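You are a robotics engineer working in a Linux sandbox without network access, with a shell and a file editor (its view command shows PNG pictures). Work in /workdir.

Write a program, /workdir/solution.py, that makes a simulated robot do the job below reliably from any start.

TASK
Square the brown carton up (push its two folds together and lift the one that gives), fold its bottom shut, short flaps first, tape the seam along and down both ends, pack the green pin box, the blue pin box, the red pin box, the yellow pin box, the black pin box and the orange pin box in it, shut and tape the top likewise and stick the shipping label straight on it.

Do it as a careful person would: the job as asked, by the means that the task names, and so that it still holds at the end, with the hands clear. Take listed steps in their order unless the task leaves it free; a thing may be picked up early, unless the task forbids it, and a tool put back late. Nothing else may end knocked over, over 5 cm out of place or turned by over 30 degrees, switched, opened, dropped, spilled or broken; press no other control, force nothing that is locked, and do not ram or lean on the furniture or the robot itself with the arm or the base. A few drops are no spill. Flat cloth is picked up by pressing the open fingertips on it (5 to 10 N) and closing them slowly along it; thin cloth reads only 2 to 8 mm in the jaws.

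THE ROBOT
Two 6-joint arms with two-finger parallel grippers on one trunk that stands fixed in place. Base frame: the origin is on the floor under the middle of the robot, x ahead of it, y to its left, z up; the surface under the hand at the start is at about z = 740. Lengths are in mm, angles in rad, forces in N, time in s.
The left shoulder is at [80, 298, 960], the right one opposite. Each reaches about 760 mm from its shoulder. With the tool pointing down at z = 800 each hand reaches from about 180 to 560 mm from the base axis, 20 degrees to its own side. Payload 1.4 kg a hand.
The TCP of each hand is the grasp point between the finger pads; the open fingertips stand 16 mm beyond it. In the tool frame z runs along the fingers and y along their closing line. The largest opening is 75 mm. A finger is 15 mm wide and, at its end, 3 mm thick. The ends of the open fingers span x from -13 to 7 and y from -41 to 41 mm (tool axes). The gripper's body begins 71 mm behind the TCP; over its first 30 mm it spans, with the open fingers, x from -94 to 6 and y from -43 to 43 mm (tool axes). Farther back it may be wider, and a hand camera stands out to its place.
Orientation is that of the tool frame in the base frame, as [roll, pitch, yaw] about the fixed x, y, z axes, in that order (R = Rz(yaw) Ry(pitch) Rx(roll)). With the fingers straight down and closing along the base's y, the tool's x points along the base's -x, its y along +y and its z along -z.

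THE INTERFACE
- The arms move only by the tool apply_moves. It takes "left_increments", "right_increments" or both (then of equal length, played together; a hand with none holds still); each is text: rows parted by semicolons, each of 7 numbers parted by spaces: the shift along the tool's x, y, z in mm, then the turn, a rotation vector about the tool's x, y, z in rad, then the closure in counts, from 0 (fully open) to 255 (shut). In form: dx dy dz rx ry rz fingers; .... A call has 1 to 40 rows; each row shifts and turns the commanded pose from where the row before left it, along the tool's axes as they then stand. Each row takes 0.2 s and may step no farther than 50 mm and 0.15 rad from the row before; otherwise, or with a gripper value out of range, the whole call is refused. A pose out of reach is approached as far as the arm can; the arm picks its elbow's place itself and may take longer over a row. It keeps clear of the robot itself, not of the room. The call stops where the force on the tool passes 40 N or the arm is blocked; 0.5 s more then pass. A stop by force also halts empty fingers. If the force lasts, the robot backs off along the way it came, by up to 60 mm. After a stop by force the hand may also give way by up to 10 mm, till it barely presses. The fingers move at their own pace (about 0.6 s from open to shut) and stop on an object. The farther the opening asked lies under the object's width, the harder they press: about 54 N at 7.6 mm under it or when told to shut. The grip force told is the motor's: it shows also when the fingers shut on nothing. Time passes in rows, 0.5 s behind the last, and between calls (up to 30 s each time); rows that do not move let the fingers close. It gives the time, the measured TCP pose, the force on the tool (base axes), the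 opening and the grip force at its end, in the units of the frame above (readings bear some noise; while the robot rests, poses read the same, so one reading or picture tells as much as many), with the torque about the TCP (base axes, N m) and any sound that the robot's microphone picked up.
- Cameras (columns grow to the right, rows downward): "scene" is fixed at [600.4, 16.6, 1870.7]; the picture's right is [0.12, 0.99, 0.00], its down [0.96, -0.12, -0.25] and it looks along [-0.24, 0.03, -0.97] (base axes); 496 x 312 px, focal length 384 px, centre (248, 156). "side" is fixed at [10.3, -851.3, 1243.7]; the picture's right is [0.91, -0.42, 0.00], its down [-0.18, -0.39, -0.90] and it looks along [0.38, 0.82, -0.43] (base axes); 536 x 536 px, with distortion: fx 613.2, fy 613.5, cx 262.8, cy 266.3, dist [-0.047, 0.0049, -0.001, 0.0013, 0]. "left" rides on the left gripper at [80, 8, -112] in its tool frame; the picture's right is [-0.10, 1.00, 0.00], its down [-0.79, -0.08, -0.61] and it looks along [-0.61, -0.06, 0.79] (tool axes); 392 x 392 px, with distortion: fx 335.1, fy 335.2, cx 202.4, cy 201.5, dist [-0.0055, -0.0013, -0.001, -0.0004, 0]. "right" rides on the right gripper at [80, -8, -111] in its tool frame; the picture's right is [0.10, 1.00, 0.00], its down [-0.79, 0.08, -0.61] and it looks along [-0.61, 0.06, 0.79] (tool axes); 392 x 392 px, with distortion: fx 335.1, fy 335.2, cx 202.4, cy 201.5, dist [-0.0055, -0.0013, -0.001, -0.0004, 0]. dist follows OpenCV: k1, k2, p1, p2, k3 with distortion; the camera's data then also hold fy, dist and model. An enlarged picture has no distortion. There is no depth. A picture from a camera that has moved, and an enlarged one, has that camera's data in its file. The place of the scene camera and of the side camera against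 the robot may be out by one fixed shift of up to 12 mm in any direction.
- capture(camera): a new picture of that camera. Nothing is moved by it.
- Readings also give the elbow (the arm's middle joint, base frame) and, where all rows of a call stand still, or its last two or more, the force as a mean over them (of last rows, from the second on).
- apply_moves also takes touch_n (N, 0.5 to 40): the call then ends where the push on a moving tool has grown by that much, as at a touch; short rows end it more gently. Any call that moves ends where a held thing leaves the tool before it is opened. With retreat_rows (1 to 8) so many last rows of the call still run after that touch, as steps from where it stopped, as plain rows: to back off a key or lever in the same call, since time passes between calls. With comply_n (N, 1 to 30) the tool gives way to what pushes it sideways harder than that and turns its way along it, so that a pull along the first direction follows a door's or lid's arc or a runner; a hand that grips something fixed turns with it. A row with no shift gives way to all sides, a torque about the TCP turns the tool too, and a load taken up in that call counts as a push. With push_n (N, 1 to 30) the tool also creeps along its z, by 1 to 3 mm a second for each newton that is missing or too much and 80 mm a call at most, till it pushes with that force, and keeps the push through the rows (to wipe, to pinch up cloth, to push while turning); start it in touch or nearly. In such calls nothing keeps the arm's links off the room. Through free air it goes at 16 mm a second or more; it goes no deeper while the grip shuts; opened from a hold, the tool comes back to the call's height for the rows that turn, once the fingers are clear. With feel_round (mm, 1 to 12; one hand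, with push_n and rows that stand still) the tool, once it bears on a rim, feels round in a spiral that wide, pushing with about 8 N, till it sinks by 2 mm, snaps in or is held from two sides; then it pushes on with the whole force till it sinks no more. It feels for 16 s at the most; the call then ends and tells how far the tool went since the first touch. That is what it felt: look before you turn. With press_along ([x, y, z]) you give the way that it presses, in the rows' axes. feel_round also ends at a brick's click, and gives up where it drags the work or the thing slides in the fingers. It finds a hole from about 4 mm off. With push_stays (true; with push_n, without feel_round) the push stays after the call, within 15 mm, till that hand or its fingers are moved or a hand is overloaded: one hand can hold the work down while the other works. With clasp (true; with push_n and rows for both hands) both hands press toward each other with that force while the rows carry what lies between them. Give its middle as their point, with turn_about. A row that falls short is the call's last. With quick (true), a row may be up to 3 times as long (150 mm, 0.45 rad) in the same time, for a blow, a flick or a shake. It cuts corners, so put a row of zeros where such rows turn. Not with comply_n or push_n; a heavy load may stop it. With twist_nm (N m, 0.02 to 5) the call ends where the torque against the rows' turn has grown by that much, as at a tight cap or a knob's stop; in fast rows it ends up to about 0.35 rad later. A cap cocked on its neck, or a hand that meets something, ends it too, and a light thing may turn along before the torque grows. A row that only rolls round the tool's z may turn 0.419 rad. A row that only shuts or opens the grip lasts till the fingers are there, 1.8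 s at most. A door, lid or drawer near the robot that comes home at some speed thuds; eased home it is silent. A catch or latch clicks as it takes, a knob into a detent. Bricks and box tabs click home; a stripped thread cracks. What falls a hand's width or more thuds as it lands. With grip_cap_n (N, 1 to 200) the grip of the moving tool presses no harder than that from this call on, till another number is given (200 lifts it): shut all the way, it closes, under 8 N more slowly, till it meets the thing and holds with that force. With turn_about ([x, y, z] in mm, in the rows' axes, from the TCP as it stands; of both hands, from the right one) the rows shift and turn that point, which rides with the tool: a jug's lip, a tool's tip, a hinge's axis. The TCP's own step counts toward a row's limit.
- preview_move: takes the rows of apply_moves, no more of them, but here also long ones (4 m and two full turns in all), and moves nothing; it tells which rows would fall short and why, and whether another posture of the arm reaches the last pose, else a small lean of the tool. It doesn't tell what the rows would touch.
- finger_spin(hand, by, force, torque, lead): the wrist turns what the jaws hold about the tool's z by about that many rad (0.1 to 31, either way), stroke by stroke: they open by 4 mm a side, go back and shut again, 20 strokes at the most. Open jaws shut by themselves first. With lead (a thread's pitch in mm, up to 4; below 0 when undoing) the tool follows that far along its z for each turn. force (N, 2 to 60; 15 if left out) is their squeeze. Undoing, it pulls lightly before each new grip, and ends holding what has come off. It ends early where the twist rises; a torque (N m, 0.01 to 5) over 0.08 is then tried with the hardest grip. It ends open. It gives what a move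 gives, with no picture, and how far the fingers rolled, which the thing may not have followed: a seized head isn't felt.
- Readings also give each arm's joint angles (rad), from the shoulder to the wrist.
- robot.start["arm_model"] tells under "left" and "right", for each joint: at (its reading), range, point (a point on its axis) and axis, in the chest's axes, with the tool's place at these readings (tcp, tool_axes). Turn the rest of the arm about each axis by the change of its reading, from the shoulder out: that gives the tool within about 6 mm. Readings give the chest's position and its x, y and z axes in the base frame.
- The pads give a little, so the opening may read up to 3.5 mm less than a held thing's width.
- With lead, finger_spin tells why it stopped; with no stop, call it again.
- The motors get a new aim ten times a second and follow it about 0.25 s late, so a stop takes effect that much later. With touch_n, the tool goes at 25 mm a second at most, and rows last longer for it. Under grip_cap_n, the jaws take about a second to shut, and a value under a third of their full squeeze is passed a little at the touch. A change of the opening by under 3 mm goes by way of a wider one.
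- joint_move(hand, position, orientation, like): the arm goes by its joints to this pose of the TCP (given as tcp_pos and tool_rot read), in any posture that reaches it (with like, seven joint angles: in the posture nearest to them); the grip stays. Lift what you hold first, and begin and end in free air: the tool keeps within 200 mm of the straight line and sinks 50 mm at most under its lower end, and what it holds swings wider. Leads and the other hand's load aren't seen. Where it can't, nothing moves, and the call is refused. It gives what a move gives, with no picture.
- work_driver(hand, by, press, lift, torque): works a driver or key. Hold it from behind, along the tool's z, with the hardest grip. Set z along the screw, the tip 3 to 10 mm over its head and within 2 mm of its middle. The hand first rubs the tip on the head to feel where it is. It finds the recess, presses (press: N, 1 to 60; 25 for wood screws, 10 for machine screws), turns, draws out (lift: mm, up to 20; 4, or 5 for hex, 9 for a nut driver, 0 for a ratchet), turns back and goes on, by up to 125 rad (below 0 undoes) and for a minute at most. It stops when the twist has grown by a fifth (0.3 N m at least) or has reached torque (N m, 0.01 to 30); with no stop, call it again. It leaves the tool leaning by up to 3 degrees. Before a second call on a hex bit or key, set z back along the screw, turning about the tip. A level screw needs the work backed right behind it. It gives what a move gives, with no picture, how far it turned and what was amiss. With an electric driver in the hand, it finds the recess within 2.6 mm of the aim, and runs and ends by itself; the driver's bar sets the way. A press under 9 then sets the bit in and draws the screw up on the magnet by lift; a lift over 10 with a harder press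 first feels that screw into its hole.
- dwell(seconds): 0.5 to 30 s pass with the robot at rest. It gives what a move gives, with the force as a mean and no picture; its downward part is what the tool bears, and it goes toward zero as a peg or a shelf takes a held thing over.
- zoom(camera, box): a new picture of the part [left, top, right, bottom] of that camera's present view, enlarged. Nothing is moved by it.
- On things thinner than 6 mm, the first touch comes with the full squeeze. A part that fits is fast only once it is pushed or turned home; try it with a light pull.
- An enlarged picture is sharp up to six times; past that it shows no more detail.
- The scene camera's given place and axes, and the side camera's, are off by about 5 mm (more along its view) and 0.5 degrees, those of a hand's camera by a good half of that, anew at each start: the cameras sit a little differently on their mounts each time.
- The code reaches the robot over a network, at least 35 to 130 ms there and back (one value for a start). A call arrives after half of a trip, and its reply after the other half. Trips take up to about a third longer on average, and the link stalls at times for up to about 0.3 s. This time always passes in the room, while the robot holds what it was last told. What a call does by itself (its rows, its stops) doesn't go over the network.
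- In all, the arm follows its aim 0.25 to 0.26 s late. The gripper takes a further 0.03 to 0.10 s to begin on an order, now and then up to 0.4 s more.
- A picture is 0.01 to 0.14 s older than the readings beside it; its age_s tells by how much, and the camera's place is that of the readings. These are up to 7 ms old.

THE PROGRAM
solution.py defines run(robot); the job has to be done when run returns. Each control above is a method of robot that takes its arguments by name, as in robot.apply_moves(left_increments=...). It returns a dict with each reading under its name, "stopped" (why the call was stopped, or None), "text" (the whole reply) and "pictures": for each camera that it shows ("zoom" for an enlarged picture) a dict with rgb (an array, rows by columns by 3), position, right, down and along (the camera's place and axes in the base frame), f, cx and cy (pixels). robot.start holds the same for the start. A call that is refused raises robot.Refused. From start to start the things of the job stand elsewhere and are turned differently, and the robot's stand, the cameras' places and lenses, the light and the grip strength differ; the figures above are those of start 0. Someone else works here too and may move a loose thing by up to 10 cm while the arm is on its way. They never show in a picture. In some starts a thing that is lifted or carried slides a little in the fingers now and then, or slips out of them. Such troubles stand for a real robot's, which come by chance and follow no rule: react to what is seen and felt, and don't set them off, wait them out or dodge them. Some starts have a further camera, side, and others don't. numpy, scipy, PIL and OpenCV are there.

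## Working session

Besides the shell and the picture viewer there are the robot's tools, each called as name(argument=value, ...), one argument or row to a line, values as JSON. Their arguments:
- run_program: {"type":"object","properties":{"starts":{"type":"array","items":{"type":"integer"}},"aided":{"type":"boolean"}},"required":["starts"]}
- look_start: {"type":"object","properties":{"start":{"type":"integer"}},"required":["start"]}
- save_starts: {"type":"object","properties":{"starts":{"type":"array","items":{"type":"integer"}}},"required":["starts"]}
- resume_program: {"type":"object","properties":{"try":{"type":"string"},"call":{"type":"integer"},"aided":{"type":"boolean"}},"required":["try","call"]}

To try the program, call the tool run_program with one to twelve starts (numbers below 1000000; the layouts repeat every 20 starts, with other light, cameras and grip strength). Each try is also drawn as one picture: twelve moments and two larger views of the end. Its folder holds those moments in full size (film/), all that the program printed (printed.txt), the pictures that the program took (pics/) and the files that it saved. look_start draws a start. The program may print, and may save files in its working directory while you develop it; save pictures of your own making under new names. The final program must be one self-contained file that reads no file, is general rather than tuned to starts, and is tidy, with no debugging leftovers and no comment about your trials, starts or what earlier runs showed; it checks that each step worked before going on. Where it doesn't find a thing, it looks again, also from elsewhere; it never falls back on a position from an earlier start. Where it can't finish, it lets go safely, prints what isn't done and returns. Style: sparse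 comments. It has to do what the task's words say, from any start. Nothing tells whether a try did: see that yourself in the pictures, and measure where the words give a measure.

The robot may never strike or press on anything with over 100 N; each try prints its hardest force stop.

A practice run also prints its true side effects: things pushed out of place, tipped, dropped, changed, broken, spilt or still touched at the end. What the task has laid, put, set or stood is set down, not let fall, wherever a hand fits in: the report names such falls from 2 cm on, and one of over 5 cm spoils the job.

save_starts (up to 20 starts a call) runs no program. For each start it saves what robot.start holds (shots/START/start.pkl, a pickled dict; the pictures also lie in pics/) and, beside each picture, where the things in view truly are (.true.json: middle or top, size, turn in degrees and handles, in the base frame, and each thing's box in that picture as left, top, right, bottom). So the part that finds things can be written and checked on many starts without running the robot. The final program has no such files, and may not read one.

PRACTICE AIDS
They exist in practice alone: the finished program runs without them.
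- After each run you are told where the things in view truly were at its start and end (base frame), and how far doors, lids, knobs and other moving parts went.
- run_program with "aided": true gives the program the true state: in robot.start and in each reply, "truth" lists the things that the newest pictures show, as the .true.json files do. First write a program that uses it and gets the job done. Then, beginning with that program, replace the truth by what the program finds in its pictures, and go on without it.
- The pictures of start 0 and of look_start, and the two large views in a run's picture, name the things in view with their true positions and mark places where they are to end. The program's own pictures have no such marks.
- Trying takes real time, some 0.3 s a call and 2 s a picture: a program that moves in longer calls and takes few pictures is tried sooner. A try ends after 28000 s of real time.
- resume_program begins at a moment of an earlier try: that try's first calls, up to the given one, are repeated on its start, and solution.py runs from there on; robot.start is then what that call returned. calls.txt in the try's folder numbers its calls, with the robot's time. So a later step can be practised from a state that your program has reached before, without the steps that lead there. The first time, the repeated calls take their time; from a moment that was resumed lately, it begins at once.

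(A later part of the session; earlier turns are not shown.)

```bash
cd /workdir && sed -n 301,540p src/g_carton.py
```

```text
        def pinching(option, C, up=0.0):
            u, v, lean = option
            return C @ tip([u, v, rim - 22 + up], rx(-rad(lean)) @ -Z, Y)

        def worth(option, floor):
            poses = [pinching(option, C, up) for C, up in [(path[0], 42), (path[-1], 42)] + [(C, 0) for C in path]]
            return self.ease(L, poses, ("arm", "carton"), floor) - option[1] / 400

        option, ease = best_of(itertools.product((81.5, -81.5), (0, 40, 80), (35, 20, 50)), worth)
        self.note("clasp", option, ease)
        L.fingers = counts(40)
        self.travel({L: pinching(option, path[0], 42)})
        self.settle(L)
        self.move({L: pinching(option, path[0])}, step=15)
        self.grip(L, 0)
        self.note("drawing", L.gap)
        need(self.holds(L, 3, 2), "the fingers missed the flap")
        self.move({L: [pinching(option, C) for C in path]}, step=14, turn=0.07, rest=2)
        self.settle(L, tries=2)
        self.grip(L, 40)
        self.move({L: pinching(option, goal, 42)})
        self.carton = goal

    def stand_inverted(self):
        def step(attempt):
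            if not attempt or self.locate(SQUARED, INVERTED_OPEN) is SQUARED:
                self.turn_over(vec(0, -14, 82), 180, 126, skew=3)
                self.locate(INVERTED_OPEN)

        self.persist(step)

    def stand_upright(self):
        """From where it stands on its open flaps, by two quarter turns."""
        def to_middle(_):
            self.locate(INVERTED_SHUT)
            self.slide_to(self.middle_spot, 150)

        def first_turn(attempt):
            if self.locate(INVERTED_SHUT, *[ON_ITS_SIDE][:attempt]) is INVERTED_SHUT:
                self.turn_over(118 * Z, 170, 81)
                self.locate(ON_ITS_SIDE)

        def second_turn(attempt):
            if not attempt or self.locate(ON_ITS_SIDE, UPRIGHT_OPEN) is ON_ITS_SIDE:
                self.turn_over(vec(-12, 0, 83), 145, 71)
                self.locate(UPRIGHT_OPEN)

        for step in (to_middle, first_turn, second_turn):
            self.persist(step)

    def crease_shorts(self):
        """Folds both short flaps right in and pinches their creases, so that they stay down."""
        arms = self.L, self.R
        M = shifted(self.carton, (HINGE_INVERTED - 4) * Z)

        def hand(arm, pitch, y, z, opening=75):
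            """y and z: the inner fingertip."""
            return M @ tip([0.9 * pitch - 40, -arm.side * (y + opening / 2), z], ry(-rad(pitch)) @ -Z, -X)

        pitches = {arm: best_of((8, 14, 20), lambda p, _: self.ease(
            arm, [hand(arm, p, y, z) for y, z in ((145, 62), (46, 35), (46, -25))], ("arm", "carton")))[0] for arm in arms}

        def hands(*places):
            return {arm: [hand(arm, pitches[arm], *p) for p in places] for arm in arms}

        self.L.fingers = self.R.fingers = 0
        self.travel({arm: p[0] for arm, p in hands((145, 62)).items()})
        self.settle(*arms)
        self.move(hands((122, 62)), step=12)
        for a, b in ((0, 40), (40, 80)):
            for arm in arms:
                arm.push(M[:3, :3] @ rx(-arm.side * rad(b - 20)) @ (3 * arm.side * Y))
            self.move(hands(*[(110 + 7 * math.cos(t) - 62 * math.sin(t), 62 * math.cos(t) + 3 * math.sin(t))
                              for t in rad(np.linspace(a, b, 4))]), step=8)
            self.note("shorts", b)
        for arm in arms:
            arm.push(-3 * Z)
        self.move(hands((46, 3), (48, -25), (58, -26)), step=10, rest=2)
        self.grip(arms, 8)
        self.hold(*arms)
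        self.note("creased", self.L.gap, self.R.gap)
        self.grip(arms, 75)
        for arm in arms:
            arm.push()
        self.move(hands((48, -25), (46, 30), (145, 45)))

    def on_far_flap(self, hinge, angle, lean, opening, radius=60, out=0.0, v=40):
        """The left hand, its outer finger on the far long flap; lean is the hand's own angle about the hinge."""
        flap, hand = ry(-rad(angle)), ry(-rad(lean))
        place = vec(80, v, hinge) + flap @ vec(3 + out, 0, radius) - opening / 2 * hand[:, 0]
        return self.carton @ tip(place, -hand[:, 2] - np.interp(v, [40, 85], [0.7, 1.1]) * Y, Y)

    def near_flap_hand(self, hinge, v):
        """Gives poses of the right hand on the near long flap, leaning so that it clears that flap and the robot."""
        R = self.R

        def hand(option, angle, radius, out=0.0, back=100):
            lean, along, roll = option
            place = vec(-80, v - back, hinge) + ry(rad(angle)) @ vec(-6 - out, 0, radius)
            way = vec(math.tan(rad(lean - angle / 9)), along, -1)
            return self.carton @ tip(place, way, -X) @ pose(rz(rad(roll)))

        def worth(option, floor):
            cost = abs(np.subtract(option, (55, 0.7, 0))) @ [0.004, 0.2, 0.002]
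            poses = [hand(option, *p) for p in ((0, -15, 30, 45), (0, -15, 0, 45), (0, 66, 12), (45, 63), (90, 60))]
            ease = self.ease(R, poses, ("arm", "carton"), floor + cost)
            if ease > floor + cost:
                flap = [block(self.carton, -83, -80, -110, 110, hinge, hinge + 80)]
                balls = R.balls(R.ik(poses[1]))
                ease = min(ease, 0.5 + outside(balls[15:22], flap) / 10, between(balls, self.L.balls()) / 30)
            return ease - cost

        option, ease = best_of(itertools.product((55, 47, 40, 33), (0.7, 0.35, 1.1), (0, -45, 45, -90, 90)), worth)
        self.note("clasp", option, ease)
        return lambda *place: hand(option, *place)

    def fold_far_flap(self, hinge, v):
        """Bends the far long flap in a pinch, which pushes the carton nowhere."""
        L = self.L
        L.fingers = counts(40)
        self.travel({L: self.on_far_flap(hinge, 0, 0, 3, 105, 0, v)})
        self.settle(L)
        self.move({L: self.on_far_flap(hinge, 0, 0, 3, 60, 0, v)}, step=15)
        self.grip(L, 0)
        self.note("pinch", L.gap)
        need(self.holds(L, 3, 2), "the fingers missed the far flap")
        L.push(-5 * Z)
        self.move({L: [self.on_far_flap(hinge, a, a, 3, 60, 0, v) for a in (10, 20, 30, 40, 58)]}, turn=0.09, rest=2)
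        self.bent = 1
        self.note("far55")

    def shut_bottom(self):
        self.fold_far_flap(HINGE_INVERTED, 40)
        self.shut_longs(HINGE_INVERTED, 40)

    def shut_top(self):
        """The right fingers hold both short flaps down until the far long flap lies over them."""
        L, R, C = self.L, self.R, self.carton

        def on_short(arm, angle, radius, out=0.0, y=None):
            place = vec(-32 * arm.side, -110 * arm.side, HINGE_UPRIGHT - 4) + rx(-arm.side * rad(angle)) @ vec(
                0, -arm.side * (6 + out), radius)
            if arm is L:
                return C @ tip(place, vec(0, -1.2, -1), Y)
            return C @ tip([place[0], place[1] if y is None else y, place[2] - 3 * (angle >= 90)], vec(0.42, 0, -1), -X)

        def arcs(*angles, out=0.0):
            return {L: [on_short(L, a * 1.1, 58 - a / 12, out) for a in angles], R: [on_short(R, a, 68, out) for a in angles]}

        L.fingers = R.fingers = 255
        self.travel({arm: p[0] for arm, p in arcs(0, out=28).items()})
        self.settle(L, R)
        self.move(arcs(0, out=4), step=12)
        for a, b in ((0, 45), (45, 90)):
            for arm in (L, R):
                arm.push(C[:3, :3] @ rx(-arm.side * rad(b - 20)) @ (3 * arm.side * Y))
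            self.move(arcs(*np.linspace(a, b, 4)), step=8)
        self.note("shorts", L.where(C), R.where(C))
        for opening in (25, 50, 75):
            R.fingers = counts(opening)
            R.push(-3 * Z)
            self.move({R: on_short(R, 90, 68, 0, -42 + 0.56 * opening)}, step=7)
        self.settle(R, tolerance=3, tries=1)
        self.note("across", L.where(C), R.where(C))
        R.push(-6 * Z)
        L.push()
        self.move({L: [on_short(L, 90, 50, 12), shifted(on_short(L, 90, 30, 60), 30 * C[:3, 1])], R: R.aim})
        self.note("held", R.where(C))
        self.fold_far_flap(HINGE_UPRIGHT, 85)
        R.push()
        self.move({R: [shifted(R.aim, C[:3, :3] @ vec(*d)) for d in ((-10, 0, 22), (-22, -50, 70), (-40, -90, 100))]})
        self.shut_longs(HINGE_UPRIGHT, 85)

    def shut_longs(self, hinge, v):
        """The far flap is bent already; the left hand ends holding both long flaps down."""
        L, R, C = self.L, self.R, self.carton[:3, :3]

        def far(angle, lean, opening, radius=60, out=0.0):
            return self.on_far_flap(hinge, angle, lean, opening, radius, out, v)

        pinched = L.fingers == 255 and L.loads
        if not pinched:
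            L.fingers = 255
            self.travel({L: far(15, 10, 0, 66, 20)})
        near, R.fingers = self.near_flap_hand(hinge, v), 255
        self.travel({R: near(0, -15, 30, 45)})
        self.move({R: near(0, -15, -1, 45)}, step=8, rest=2)
        L.push(C @ vec(-2.5, 0, -7) * (1 if pinched else 0.5))
        R.push(C @ vec(2.5, 0, 0))
        if pinched:
            L.fingers = counts(36)
            self.move({L: [far(60, 52, 18), far(63, 40, 36), far(70, 25, 36)], R: R.aim}, turn=0.12, step=10, rest=1)
            L.fingers = counts(58)
        else:
            self.move({L: [far(a, 10, 0, 64, 3) for a in (15, 35, 55, 70)], R: R.aim}, step=10, rest=1)
        opening = 58 if pinched else 0
        L.push(-9 * Z)
        R.push()
        self.move({L: [far(80, 10, opening), far(90, -5, opening)], R: R.aim}, turn=0.12, step=10, rest=1)
        self.note("far80", L.where(self.carton))
        need(self.lies_at(L, hinge + 8, 13), "the far flap did not go down")
        L.fingers = 255
        L.push(-15 * Z)
        self.move({L: [far(90, -10, opening / 2, 56, 3), far(90, -15, 0, 54, 3)], R: R.aim}, turn=0.12, step=10, rest=3)
        self.note("far90", L.where(self.carton))
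        need(self.lies_at(L, hinge + 4), "the far flap does not lie flat")
        self.move({R: [near(0, 20, 12, 70), near(0, 66, 12, 95)]})
        for a, b, f in ((0, 30, 4), (30, 60, 5), (60, 90, 9)):
            force = ry(rad(b)) @ X * f
            R.push(C @ force)
            L.push(C @ vec(-0.7 * force[0], 0, -15))
            self.move({R: [near(t, 66 - t / 15) for t in np.linspace(a, b, 4)], L: L.aim}, step=8, rest=2)
        self.note("near90", L.where(self.carton), R.where(self.carton))
        need(self.lies_at(R, hinge + 2, 10), "the near flap does not lie flat")
        self.bent = 2
        L.fingers = counts(50)
        self.move({L: [far(90, lean, opening, 54, 3) for lean, opening in ((-14, 25), (-8, 50), (0, 50))]}, step=8, rest=2)
        R.push()
        self.move({R: shifted(R.aim, C @ vec(-70, -15, 35))})

    def press_longs(self, hinge, v):
        """Presses long flaps down that have been shut before."""
        L = self.L
        L.fingers = 0
        self.travel({L: self.on_far_flap(hinge, 90, 0, 75, 42.5, 75, v)})
        self.settle(L)
        for out, f in ((30, 6), (3, 17)):
            L.push(-f * Z)
            self.move({L: self.on_far_flap(hinge, 90, 0, 75, 42.5, out, v)}, step=8, rest=1)

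    def check_shut(self, hinge):
        self.note("shut", self.L.where(self.carton))
        need(self.lies_at(self.L, hinge + 4), "the long flaps do not lie flat")
        self.locate(rim_edges(hinge + 3) + [(0, 0, -110, 110, hinge + 3)], busy=self.L)

    def lies_at(self, arm, height, tolerance=8.0):
        return abs(arm.where(self.carton)[2] - height) < tolerance
```

```bash
cd /workdir && cat src/h_tape.py src/i_pack.py src/j_label.py
```

```text
TAIL, END_LEAN = 52.0, 49.0
ON_WALL, ON_TOP, IN_AIR = vec(0.5, 0, 0.6), vec(0.5, 0.6, 0), vec(0.6, 0.6, 0.6)


class Taping(Carton):
    def gun_on(self, top, s, h, lean):
        """The tool with the gun's roller s along the seam and h over the top, the handle leaning forward."""
        lean = rad(lean)
        nose, back = -(Z * math.cos(lean) + Y * math.sin(lean)), Z * math.sin(lean) - Y * math.cos(lean)
        return self.carton @ pose(np.column_stack([nose, back, np.cross(nose, back)]), [0, s, top + h]) @ self.grasp

    def roll(self, s, h, lean, force=(0, 0), free=IN_AIR, **options):
        """Moves the roller, pressing along and up; what it lags by in the free directions is added to the next move."""
        R, C, roller = self.R, self.carton, inv(self.grasp)[:3, 3]
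        R.push(C[:3, :3] @ vec(0, *force), roller)
        self.move({R: shifted(self.gun_on(self.top, s, h, lean), C[:3, :3] @ self.lag)}, **{"step": 6, **options})
        place = R.where(C, roller) - self.top * Z
        self.lag = np.clip(self.lag + free * (vec(0, s, h) - place), -14, 14)
        self.note("roll", s, h, place, self.lag, self.heard.count("rip"))
        return place

    def pinning(self, poses):
        """Where the left fingertips can press on the far flap while the gun passes these poses."""
        L, R = self.L, self.R
        passing = np.vstack([R.balls(R.ik(T)) for T in poses])
        passing[np.arange(len(passing)) % (len(passing) // len(poses)) > 25, 3] -= 30

        def hand(option, up=0.0):
            v, inward, along, turn = option
            return self.carton @ tip([62, v, self.top + up], vec(-inward, -along, -1), rz(rad(turn)) @ Y)

        def worth(option, floor):
            value = min(1.0, min(L.margin(hand(option, up)) for up in (0, 30)) / 0.12)
            if value > floor:
                value = min(value, (between(L.balls(L.ik(hand(option))), passing) - 15) / 45)
            return min(value, self.ease(L, [hand(option)], ("arm", "carton"), floor)) if value > floor else value

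        option, ease = best_of(itertools.product((20, -20, 55, -60, 90), (0.5, 0.8, 1.1, 1.5, 1.9), (0.4, 0.8, 0, 1.3, -0.3),
                                                 (0, 45, -45, -90, 90)), worth)
        self.note("clasp", option, ease)
        return hand(option), hand(option, 30)

    def pin(self):
        """The left hand makes way for the gun and holds the carton down by its far edge."""
        L = self.L
        L.push()
        self.move({L: shifted(L.aim, self.carton[:3, :3] @ vec(0, 15, 22))}, step=12)
        L.fingers = 255
        pin, over = self.pinning([self.gun_on(self.top, *e) for e in (
            (-55, 12, 14), (0, 12, 20), (50, 12, 32), (105, 12, END_LEAN), (128, 5, END_LEAN), (128, -TAIL, END_LEAN),
            (133, -TAIL, 36))])
        self.travel({L: over})
        self.move({L: pin}, step=10)
        L.push(-22 * Z)
        self.move({L: pin}, rest=2)

    def start_strip(self):
        """Feels for the top, then lays tape up the right end wall and onto the seam. Corners are passed unloaded."""
        R = self.R
        self.lag = np.zeros(3)
        R.push()
        self.travel({R: self.gun_on(self.top, -92, 45, 12)})
        self.move({R: self.gun_on(self.top, -92, 26, 12)})
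        self.settle(R)
        self.roll(-92, 12, 12, (0, -1.5), ON_TOP, step=4, rest=1)
        above = self.roll(-92, 12, 12, (0, -2), ON_TOP, rest=1)[2] - 11.5
        need(abs(above) < 12, "the roller did not meet the flaps")
        self.grasp = shifted(self.grasp, -above * X)
        for s, h in ((-100, 28), (-145, 20), (-145, -TAIL)):
            self.roll(s, h, 12, step=14, free=IN_AIR * (h < 0))
        self.heard = ""
        self.roll(-127, -TAIL, 12, free=ON_WALL)
        self.lag[1] = 0
        wall = self.roll(-125, -TAIL, 12, (6.5, 0), ON_WALL, rest=3)[1]
        self.carton = shifted(self.carton, (wall + 123.5) * self.carton[:3, 1])
        for h in (-38, -25, -13):
            self.roll(-125, h, 12, (6.5, 1.5), ON_WALL, step=4)
        self.note("wall")
        for s, h, force, free in ((-125, -13, (3, 0.7), ON_WALL), (-125, -13, (0.3, 0), ON_WALL), (-124, 6, (0, 0), ON_WALL),
                                  (-114, 15, (0, 0), IN_AIR), (-104, 15, (0, 0), IN_AIR)):
            self.roll(s, h, 12, force, free)
        self.lag[2] = 0
        self.roll(-104, 12, 12, (0, -2), ON_TOP)
        self.roll(-104, 12, 12, (0, -6.5), ON_TOP, rest=2)
        for s in (-80, -55):
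            self.roll(s, 12, 12, (1, -6.5), ON_TOP)
        need("snap" not in self.heard and self.heard.count("rip") > 2, "the tape did not take")

    def end_strip(self):
        """Runs on along the seam and down the left end wall, and tips the blade onto the tape."""
        for s, lean in ((-15, 18), (25, 26), (55, 37), (80, END_LEAN), (93, END_LEAN), (103, END_LEAN)):
            self.roll(s, 12, lean, (0.9, -6.5), ON_TOP, step=7)
        self.note("laid")
        for s, h, force, free in ((103, 12, (0.4, -3), ON_TOP), (103, 12, (0, -0.3), ON_TOP), (120, 12, (0, 0), ON_TOP),
                                  (130, 2, (0, 0), IN_AIR), (130, -10, (0, 0), IN_AIR)):
            self.roll(s, h, END_LEAN, force, free)
        self.lag[1] = 0
        self.roll(127, -10, END_LEAN, (-2, 0), ON_WALL)
        self.roll(127, -10, END_LEAN, (-6.5, 0), ON_WALL, rest=2)
        for h in (-24, -38, -TAIL - 2):
            self.roll(127, h, END_LEAN, (-6.5, -1.3), ON_WALL, step=4)
        self.note("down")
        whole = "snap" not in self.heard and self.heard.count("rip") > 10
        self.heard = ""
        for lean in (42, 36, 30):
            if "snap" not in self.heard:
                self.roll(127, -TAIL, lean, (-4, 0), ON_WALL, turn=0.05, rest=2)
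        whole &= "snap" in self.heard
        self.roll(138, -TAIL, 36)
        self.roll(150, -10, 22, step=14)
        self.roll(150, 60, 5, step=20)
        self.R.push()
        self.note("ended", whole)
        need(whole, "the tape did not come off in one piece")

    def tape(self, top):
        """The left hand is holding both long flaps down."""
        L, self.top = self.L, top
        self.persist(lambda _: self.take_gun([TAPING_GRASP]), 4, [self.R])
        self.start_strip()
        self.note("started")
        self.pin()
        self.end_strip()
        L.push()
        self.move({L: shifted(L.aim, 30 * Z)})
        self.park(L)

    def seal(self, hinge, v, shape, shut):
        """Shuts the flaps and tapes them; after a mishap it goes on from the flaps that are bent by then."""
        self.bent = 0

        def step(_):
            if not self.bent:
                self.draw_to(self.work_spot, shape)
                shut()
            else:
                self.locate(ajar_edges(hinge))
                if max(np.divide(gap_between(self.carton, self.work_spot), (22, rad(9)))) > 1:
                    self.slide_to(self.work_spot, hinge - 30)
                    self.locate(ajar_edges(hinge))
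                (self.shut_longs if self.bent == 1 else self.press_longs)(hinge, v)
            self.check_shut(hinge)
            self.tape(hinge + 3)

        self.persist(step, 5)
        self.put_gun_down()

    def seal_bottom(self):
        self.seal(HINGE_INVERTED, 40, CREASED, self.shut_bottom)

    def seal_top(self):
        self.seal(HINGE_UPRIGHT, 85, UPRIGHT_OPEN, self.shut_top)


BOX_WIDTH, BOX_WEIGHT = 43.0, 1.0
BOX_BALLS = np.array([[-18, 0, -15, 24], [18, 0, -15, 24]], float)
# Places in the carton: across, along, the lid's height; then the hand's lean and the box's middle from the fingers.
FAR, NEAR, UPPER = (-64, 37, 25, -22), (20, 36, 5, 24), (-48, 67, 20, -12)
SLOTS = [(u, *slot) for slot in (FAR, NEAR, UPPER) for u in (30, -30)]


def box_grasp(lean, offset, sideways=0.0):
    """The tool in the frame of a box's lid; the camera is toward that frame's x."""
    return tip([-offset, 0, -19], rx(rad(sideways)) @ ry(rad(lean)) @ -Z, X)


class Packing(Taping):
    def look_for_box(self, name):
        """From the scene camera, then with the left hand from above; updates every box that is seen."""
        middle = self.boxes[name][:3, 3] if name in self.boxes else vec(*self.on_table(-130, 330), TABLE + 30)
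        self.park(self.L)
        for attempt in range(4):
            view = self.view_from(self.L, middle, 200 + 70 * attempt) if attempt else self.scene_view(middle, 200)
            found = find_boxes(view, middle, (150 + 40 * attempt,) * 2)
            for other, (_, box) in found.items():
                if other not in self.packed:
                    self.set_box(other, box)
            if name in found:
                return
        raise Failed(f"the {name} pin box was not found")

    def pick_ease(self, name, box, H, floor=-math.inf):
        T = box @ H
        return self.ease(self.L, [T, shifted(T, 45 * Z)], ("arm", "table", name), floor)

    def pick_for(self, name, box, grasps):
        """The best of these grasps, and the box's frame turned to suit it."""
        self.L.fingers = counts(58)
        return best_of(itertools.product((box, box @ level(0, 0, 0, math.pi)), grasps),
                       lambda o, floor: self.pick_ease(name, *o, floor))

    def take_box(self, name, box, H):
        L, T = self.L, box @ H
        L.fingers = counts(60)
        self.travel({L: shifted(T, 45 * Z)})
        self.settle(L)
        view = self.hand_view(L)
        seen = find_boxes(view, box[:3, 3], (110, 110)).get(name)
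        self.note("boxseen", seen and (inv(box) @ seen[1]), view)
        need(not self.move({L: T}, step=15, touch_n=15), f"the hand met something over the {name} pin box")
        self.settle(L, tries=1)
        self.grip(L, 0)
        need(self.holds(L, BOX_WIDTH + 3, 6.5), f"the {name} pin box was missed")
        before = L.force, L.gap
        self.blocks.pop(name, None)
        self.carried = name, box, H
        L.held, L.loads["weight"] = placed(inv(H), BOX_BALLS), (BOX_WEIGHT * Z, inv(H)[:3, 3])
        self.move({L: shifted(T, 55 * Z)}, step=20)
        self.note("gripped", name, L.gap, before, L.force)

    def let_go_box(self, T):
        L = self.L
        self.move({L: shifted(T, 9 * Z)}, step=15)
        self.settle(L, tries=2)
        self.move({L: T}, step=5)
        L.loads, L.held, self.carried = {}, None, None
        self.move({L: T}, rest=1)
        self.grip(L, 51)

    def withdraw(self, *arms):
        """A box that is still in the hand goes back where it was."""
        L = self.L
        if L in arms and self.carried and self.holds(L, BOX_WIDTH):
            L.last = None
            succeeds(self.move, {L: shifted(L.now, max(20, TABLE + 225 - L.now[2, 3]) * Z)})
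            succeeds(self.set_down, *self.carried)
        self.carried = None
        super().withdraw(*arms)

    def set_down(self, name, place, H):
        self.travel({self.L: shifted(place @ H, 55 * Z)})
        self.let_go_box(place @ H)
        self.set_box(name, place)
        self.move({self.L: shifted(place @ H, 50 * Z)})

    def restage(self, name, grasps):
        """Moves a box to a free place on the table where one of these grasps can take it."""
        leans = [box_grasp(lean, 0, sideways) for sideways in (0, 12, -12, 22, -22) for lean in (15, 0, 30, 45)]
        (box, H), ease = self.pick_for(name, self.boxes[name], leans)
        others = self.things(("table", name)) + [block(self.packing_spot, -130, 130, -160, 160, 0, 200)]

        def worth(place, floor):
            value = min(1.0, (outside(placed(place, BOX_BALLS), others) - 10) / 25,
                        self.inside_table(place[None, :3, 3]) / 50)
            for G in (H, grasps[0]):
                if value > floor:
                    value = min(value, self.pick_ease(name, place, G, floor))
            return value

        spots = [self.on_table(x, y) for y in range(480, 200, -35) for x in range(-290, 60, 35)]
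        place, room = best_of([level(x, y, TABLE + 30, math.atan2(300 - y, 60 - x) + rad(turn))
                               for turn in (0, 40, -40, 80, -80) for x, y in spots], worth)
        self.note("clasp", "restage", name, ease, room)
        self.take_box(name, box, H)
        self.set_down(name, place, H)

    def clear_work_spot(self):
        for name in list(self.boxes):
            zones = [block(self.packing_spot, -83, 83, -113, 113, 0, 200), block(self.middle_spot, -90, 90, -140, 140, 0, 200)]
            if outside(placed(self.boxes[name], BOX_BALLS), zones) < 25:
                self.persist(lambda _: (self.look_for_box(name), self.restage(name, [box_grasp(*NEAR[2:])])))

    def put_in(self, slot):
        """Lowers the box in the hand into the carton, leaning so that hand and camera pass the rim."""
        L, (u, v, z, lean, offset) = self.L, slot

        def hand(lean, v, z, u=u):
            return self.carton @ pose(ry(-u / 600), [u, v, z]) @ box_path(lean, offset)

        def box_path(lean, offset):
            return level(0, 0, 0, math.pi / 2) @ pose(axes(ry(rad(lean)) @ -Z, X), box_grasp(lean, offset)[:3, 3])

        middle = min(v, -22 + offset)
        way = [hand(32, middle / 2, 232, u / 2), hand(30, middle, 165, 0.7 * u), hand((lean + 25) / 2, (middle + v) / 2, 118, 0.8 * u),
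               hand(lean, v, z + 36)]
        self.travel({L: way[0]})
        self.settle(L, tolerance=3, tries=1)
        self.move({L: way[1:]}, step=20)
        self.let_go_box(hand(lean, v, z))
        self.note("put", L.where(self.carton), L.force)
        self.move({L: way[::-1]}, step=25)

    def pack_box(self, name, free):
        slots = [s for s in free if s[2] < 50] or free
        grasps = [box_grasp(*s[3:]) for s in slots]
        for again in (False, True):
            self.look_for_box(name)
            (box, H), ease = self.pick_for(name, self.boxes[name], grasps)
            if ease > 0.15 or again:
                break
            self.restage(name, grasps)
        slot = next(s for s, G in zip(slots, grasps) if G is H)
        self.locate(UPRIGHT_OPEN)
        self.take_box(name, box, H)
        self.put_in(slot)
        free.remove(slot)
        self.packed.append(name)

    def pack(self):
        self.draw_to(self.packing_spot, UPRIGHT_OPEN)
        free = list(SLOTS)
        for name in COLOURS:
            self.persist(lambda _: self.pack_box(name, free), 4)


LABEL_ACROSS = -32.0
LABEL_BALLS = np.array([[x, 0, z, 22] for x in (-20, 20) for z in (45, 90)], float)


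def label_hand(frame, y, z, pitch, way, x=0.0):
    """Fingers along the label's length, pitched down, one above the other."""
    return frame @ tip([x, y, z], rx(-rad(pitch)) @ Y, way * X)


class Labelling(Packing):
    def look_for_label(self):
        middle = self.label[:3, 3]
        self.park(self.R)
        label = find_label(self.scene_view(middle, 220), middle, (160, 160))
        for distance in (260, 360):
            if label is None:
                label = find_label(self.view_from(self.R, middle, distance), middle, (160, 160))
        if label is None:
            raise Failed("the label was not found")
        self.set_label(label)

    def take_label(self):
        """Pinches the end that juts out of the feeder and peels the label off."""
        R = self.R
        self.look_for_label()
        R.fingers = counts(30)

        def path(pitch, way):
            at_end = label_hand(self.label, -43, -4, pitch, way)
            return [at_end @ pose(None, -back * Z) for back in (45, 25, 0)] + [
                label_hand(self.label, y, z, pitch, way) for y, z in ((-38, 6), (-46, 20), (-52, 55), (-45, 115))]

        (pitch, way), ease = best_of(itertools.product((45, 52, 60, 67), (-1, 1)), lambda o, floor: self.ease(
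            R, path(*o), ("arm", "label", "feeder"), floor) - o[0] / 70 - 0.1 * o[1])
        self.note("clasp", pitch, way, ease)
        poses = path(pitch, way)
        self.travel({R: poses[0]})
        self.move({R: poses[1]})
        self.settle(R)
        self.move({R: poses[2]}, step=8)
        self.settle(R, tolerance=1.2)
        self.move({R: poses[3]}, step=4)
        self.grip(R, 0)
        self.note("pinched", R.where(self.label), R.force)
        self.move({R: poses[4:]}, step=7)
        R.held = LABEL_BALLS
        del self.blocks["label"]
        return way

    def lay_label(self, way):
        """Lays the free end on first; the left fingers hold it down while the right ones let go."""
        L, R, top = self.L, self.R, self.carton @ pose(None, [LABEL_ACROSS, 0, HINGE_UPRIGHT + 3])

        def left(v, z):
            return top @ tip([0, v, z], vec(0.15, -0.7, -1), Y)

        L.fingers = counts(44)
        self.travel({R: label_hand(top, -20, 110, 28, way)})
        self.move({R: label_hand(top, -18, 75, 28, way)})
        self.settle(R)
        self.note("over")
        self.move({R: [label_hand(top, y, z, 28, way) for y, z in ((-18, 58), (-28, 36), (-36, 18), (-40, 9))]}, step=5, rest=2)
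        R.held = None
        self.note("lying", R.where(top), R.force)
        self.travel({L: left(35, 50)})
        self.move({L: left(35, 3)}, step=10)
        L.push(-6 * Z)
        self.move({L: left(35, 0)}, rest=1)
        self.move({L: left(5, 0)}, step=5, rest=1)
        self.note("pressed", L.where(top))
        self.grip(R, 10)
        self.move({R: [label_hand(top, y, z, 28, way) for y, z in ((-62, 10), (-90, 12), (-130, 60))]}, step=6)
        self.note("freed")
        self.move({L: left(-52, 0)}, step=5, rest=1)
        L.push()
        self.move({L: left(-52, 40)})
        self.note("wiped")

    def ready_label(self):
        self.persist(lambda _: (self.locate(UPRIGHT_SHUT), self.slide_to(self.middle_spot, 65)))
        self.locate(UPRIGHT_SHUT)

    def stick_label(self):
        self.lay_label(self.take_label())
        self.locate(UPRIGHT_SHUT)

    def return_gun(self):
        self.move_gun(self.gun_home)
```

```bash
cd /workdir; cat t_d.py; cat dry.py; nproc; free -g | head -2
```

```text
exec(open('dry.py').read())
for k in map(int,sys.argv[2:]):
    j=start(Labelling,k,('clasp',) if 'v' in sys.argv[1] else ());j.gun_home=j.gun;j.plan_spots();print(k,j.leaflet[:2,3],fmt(j.work_spot));m=sys.argv[1];CHAOS[0]=.09*('x' in m)
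    j.gun_spot=j.parking_spot(j.squaring_spot(6));j.stage('move_gun',j.gun_spot);j.carton=j.squaring_spot();j.stage('clear_work_spot')
    if 'q' in m: j.stage('square');j.stage('stand_inverted');j.stage('crease_shorts')
    if 'b' in m: j.set_carton(j.middle_spot,CREASED);j.stage('seal_bottom')
    if 'u' in m: j.carton=j.work_spot;j.stage('stand_upright')
    if 'p' in m: j.carton=j.middle_spot;j.stage('pack')
    if 't' in m: j.set_carton(j.packing_spot,UPRIGHT_OPEN);j.stage('seal_top')
    if 'l' in m: j.carton=j.work_spot;j.look_for_label=lambda:j.park(j.R);j.stage('ready_label');j.stage('stick_label');j.stage('return_gun')
# kinematic dry run: reports least joint margin and clearance per stage
exec(open('/workdir/dev.py').read())
import re
def dry(cls):
    class Dry(cls):
        def play(s,plans,**k):
            for i in range(len(next(iter(plans.values())))):
                for a,p in plans.items():
                    a.cmd=p[i];q,m=ik(a.side,p[i]);a.q=q;a.read=p[i];s.rec('m'+a.name[0],m,'/j%d'%(np.minimum(q-Q_LOW,Q_HIGH-q).argmin()+1) if m>min(np.minimum(q-Q_LOW,Q_HIGH-q))-1e-6 else '/far')
                s.rows+=1
                if s.rows%2==0:
                    A,B=s.L.balls(),s.R.balls();D=np.linalg.norm(A[:,None,:3]-B[:,:3],axis=2)-A[:,3:]-B[:,3];s.rec('arms',D.min(),'/%d,%d'%np.unravel_index(D.argmin(),D.shape))
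                    for a in plans:
                        b=a.balls()
                        for n,bs in {**s.blocks,'plat':[PLATFORM],'mast':[MAST]}.items():
                            bb=b[4:] if n not in('carton','table','gun')+tuple(COLOURS) else np.vstack([b[4:19],b[20:22]])
                            s.rec(a.name[0]+':'+n,outside(bb,bs))
                        s.rec(a.name[0]+':self',between(b[15:],np.vstack([b[:5],[60,-300*a.side,920,50]])))
            s.rows+=3
            for a in plans: a.gap=75*(1-a.fingers/255)
        def rec(s,k,v,x=''):
            if v<s.least.get(k,(1e9,))[0]: s.least[k]=(v,s.tag+x)
        def note(s,tag,*a,**k):
            if tag in('clasped','drawing'): s.blocks.pop('carton',0)
            s.tag=tag
            if tag in s.show: s.out.append(f'{tag}'+re.sub(r'np.float64|(?<=\.\d\d)\d+| ','',str(a)))
        def settle(s,*a,**k): s.rows+=4
        def holds(s,*a): return True
        def gave_way(s,*a): return True
        def locate(s,*e,busy=None): s.set_carton(s.carton,e[0]);s.park(*[a for a in(s.L,s.R) if a is not busy]);return e[0]
        def clasping(s,*a): return True
        def lies_at(s,*a): return True
        def hand_view(s,*a): return s.scene
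        def scene_view(s,*a): return s.scene
        def look_for_box(s,n):
            s.park(s.L)
            if n not in s.boxes: s.set_box(n,level(*s.on_table(-60,480),770))
        def look_for_flat(s,r): s.park(s.L,s.R);s.blocks['carton']=flat_blocks(s.carton)
        def look_for_gun(s): s.park(s.R)
        def stage(s,name,*a):
            s.least={};s.tag='';s.out=[];s.rows=0;t0=time.time()
            try: getattr(s,name)(*a)
            except Failed as e: print('gave up',name,e);s.withdraw(s.R,s.L)
            bad=[f'{k}={v:.2f}@{t}' if k in('ml','mr') else f'{k}={v:.0f}@{t}' for k,(v,t) in s.least.items() if v<{'ml':.06,'mr':.06,'arms':35}.get(k,3) and not(name in('crease_shorts','seal_bottom','seal_top','pack') and k.endswith(':carton'))]
            if bad or s.out: print('  ',name,f'{s.rows/5:.0f}s cpu{time.time()-t0:.0f}',*bad,*s.out)
    return Dry
def start(cls,k,show=()):
    j=lay(dry(cls),k);j.show=show;j.packed=[];j.carried=None;j.reply={"text":""}
    for a in(j.L,j.R): a.q=PARK.copy();a.cmd=a.read=a.last=fk(a.side,PARK);a.give=lambda q:np.zeros(6)
    return j
find_gun=lambda *a:None
find_boxes=lambda *a:{}
_need=need
CHAOS=[0];_rng=np.random.default_rng(1)
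def need(c,t):
    if _rng.random()<CHAOS[0]*(1 if t else .08): raise Failed('chaos '+str(t))
2
               total        used        free      shared  buff/cache   available
Mem:               3           0           3           0           0           3
```

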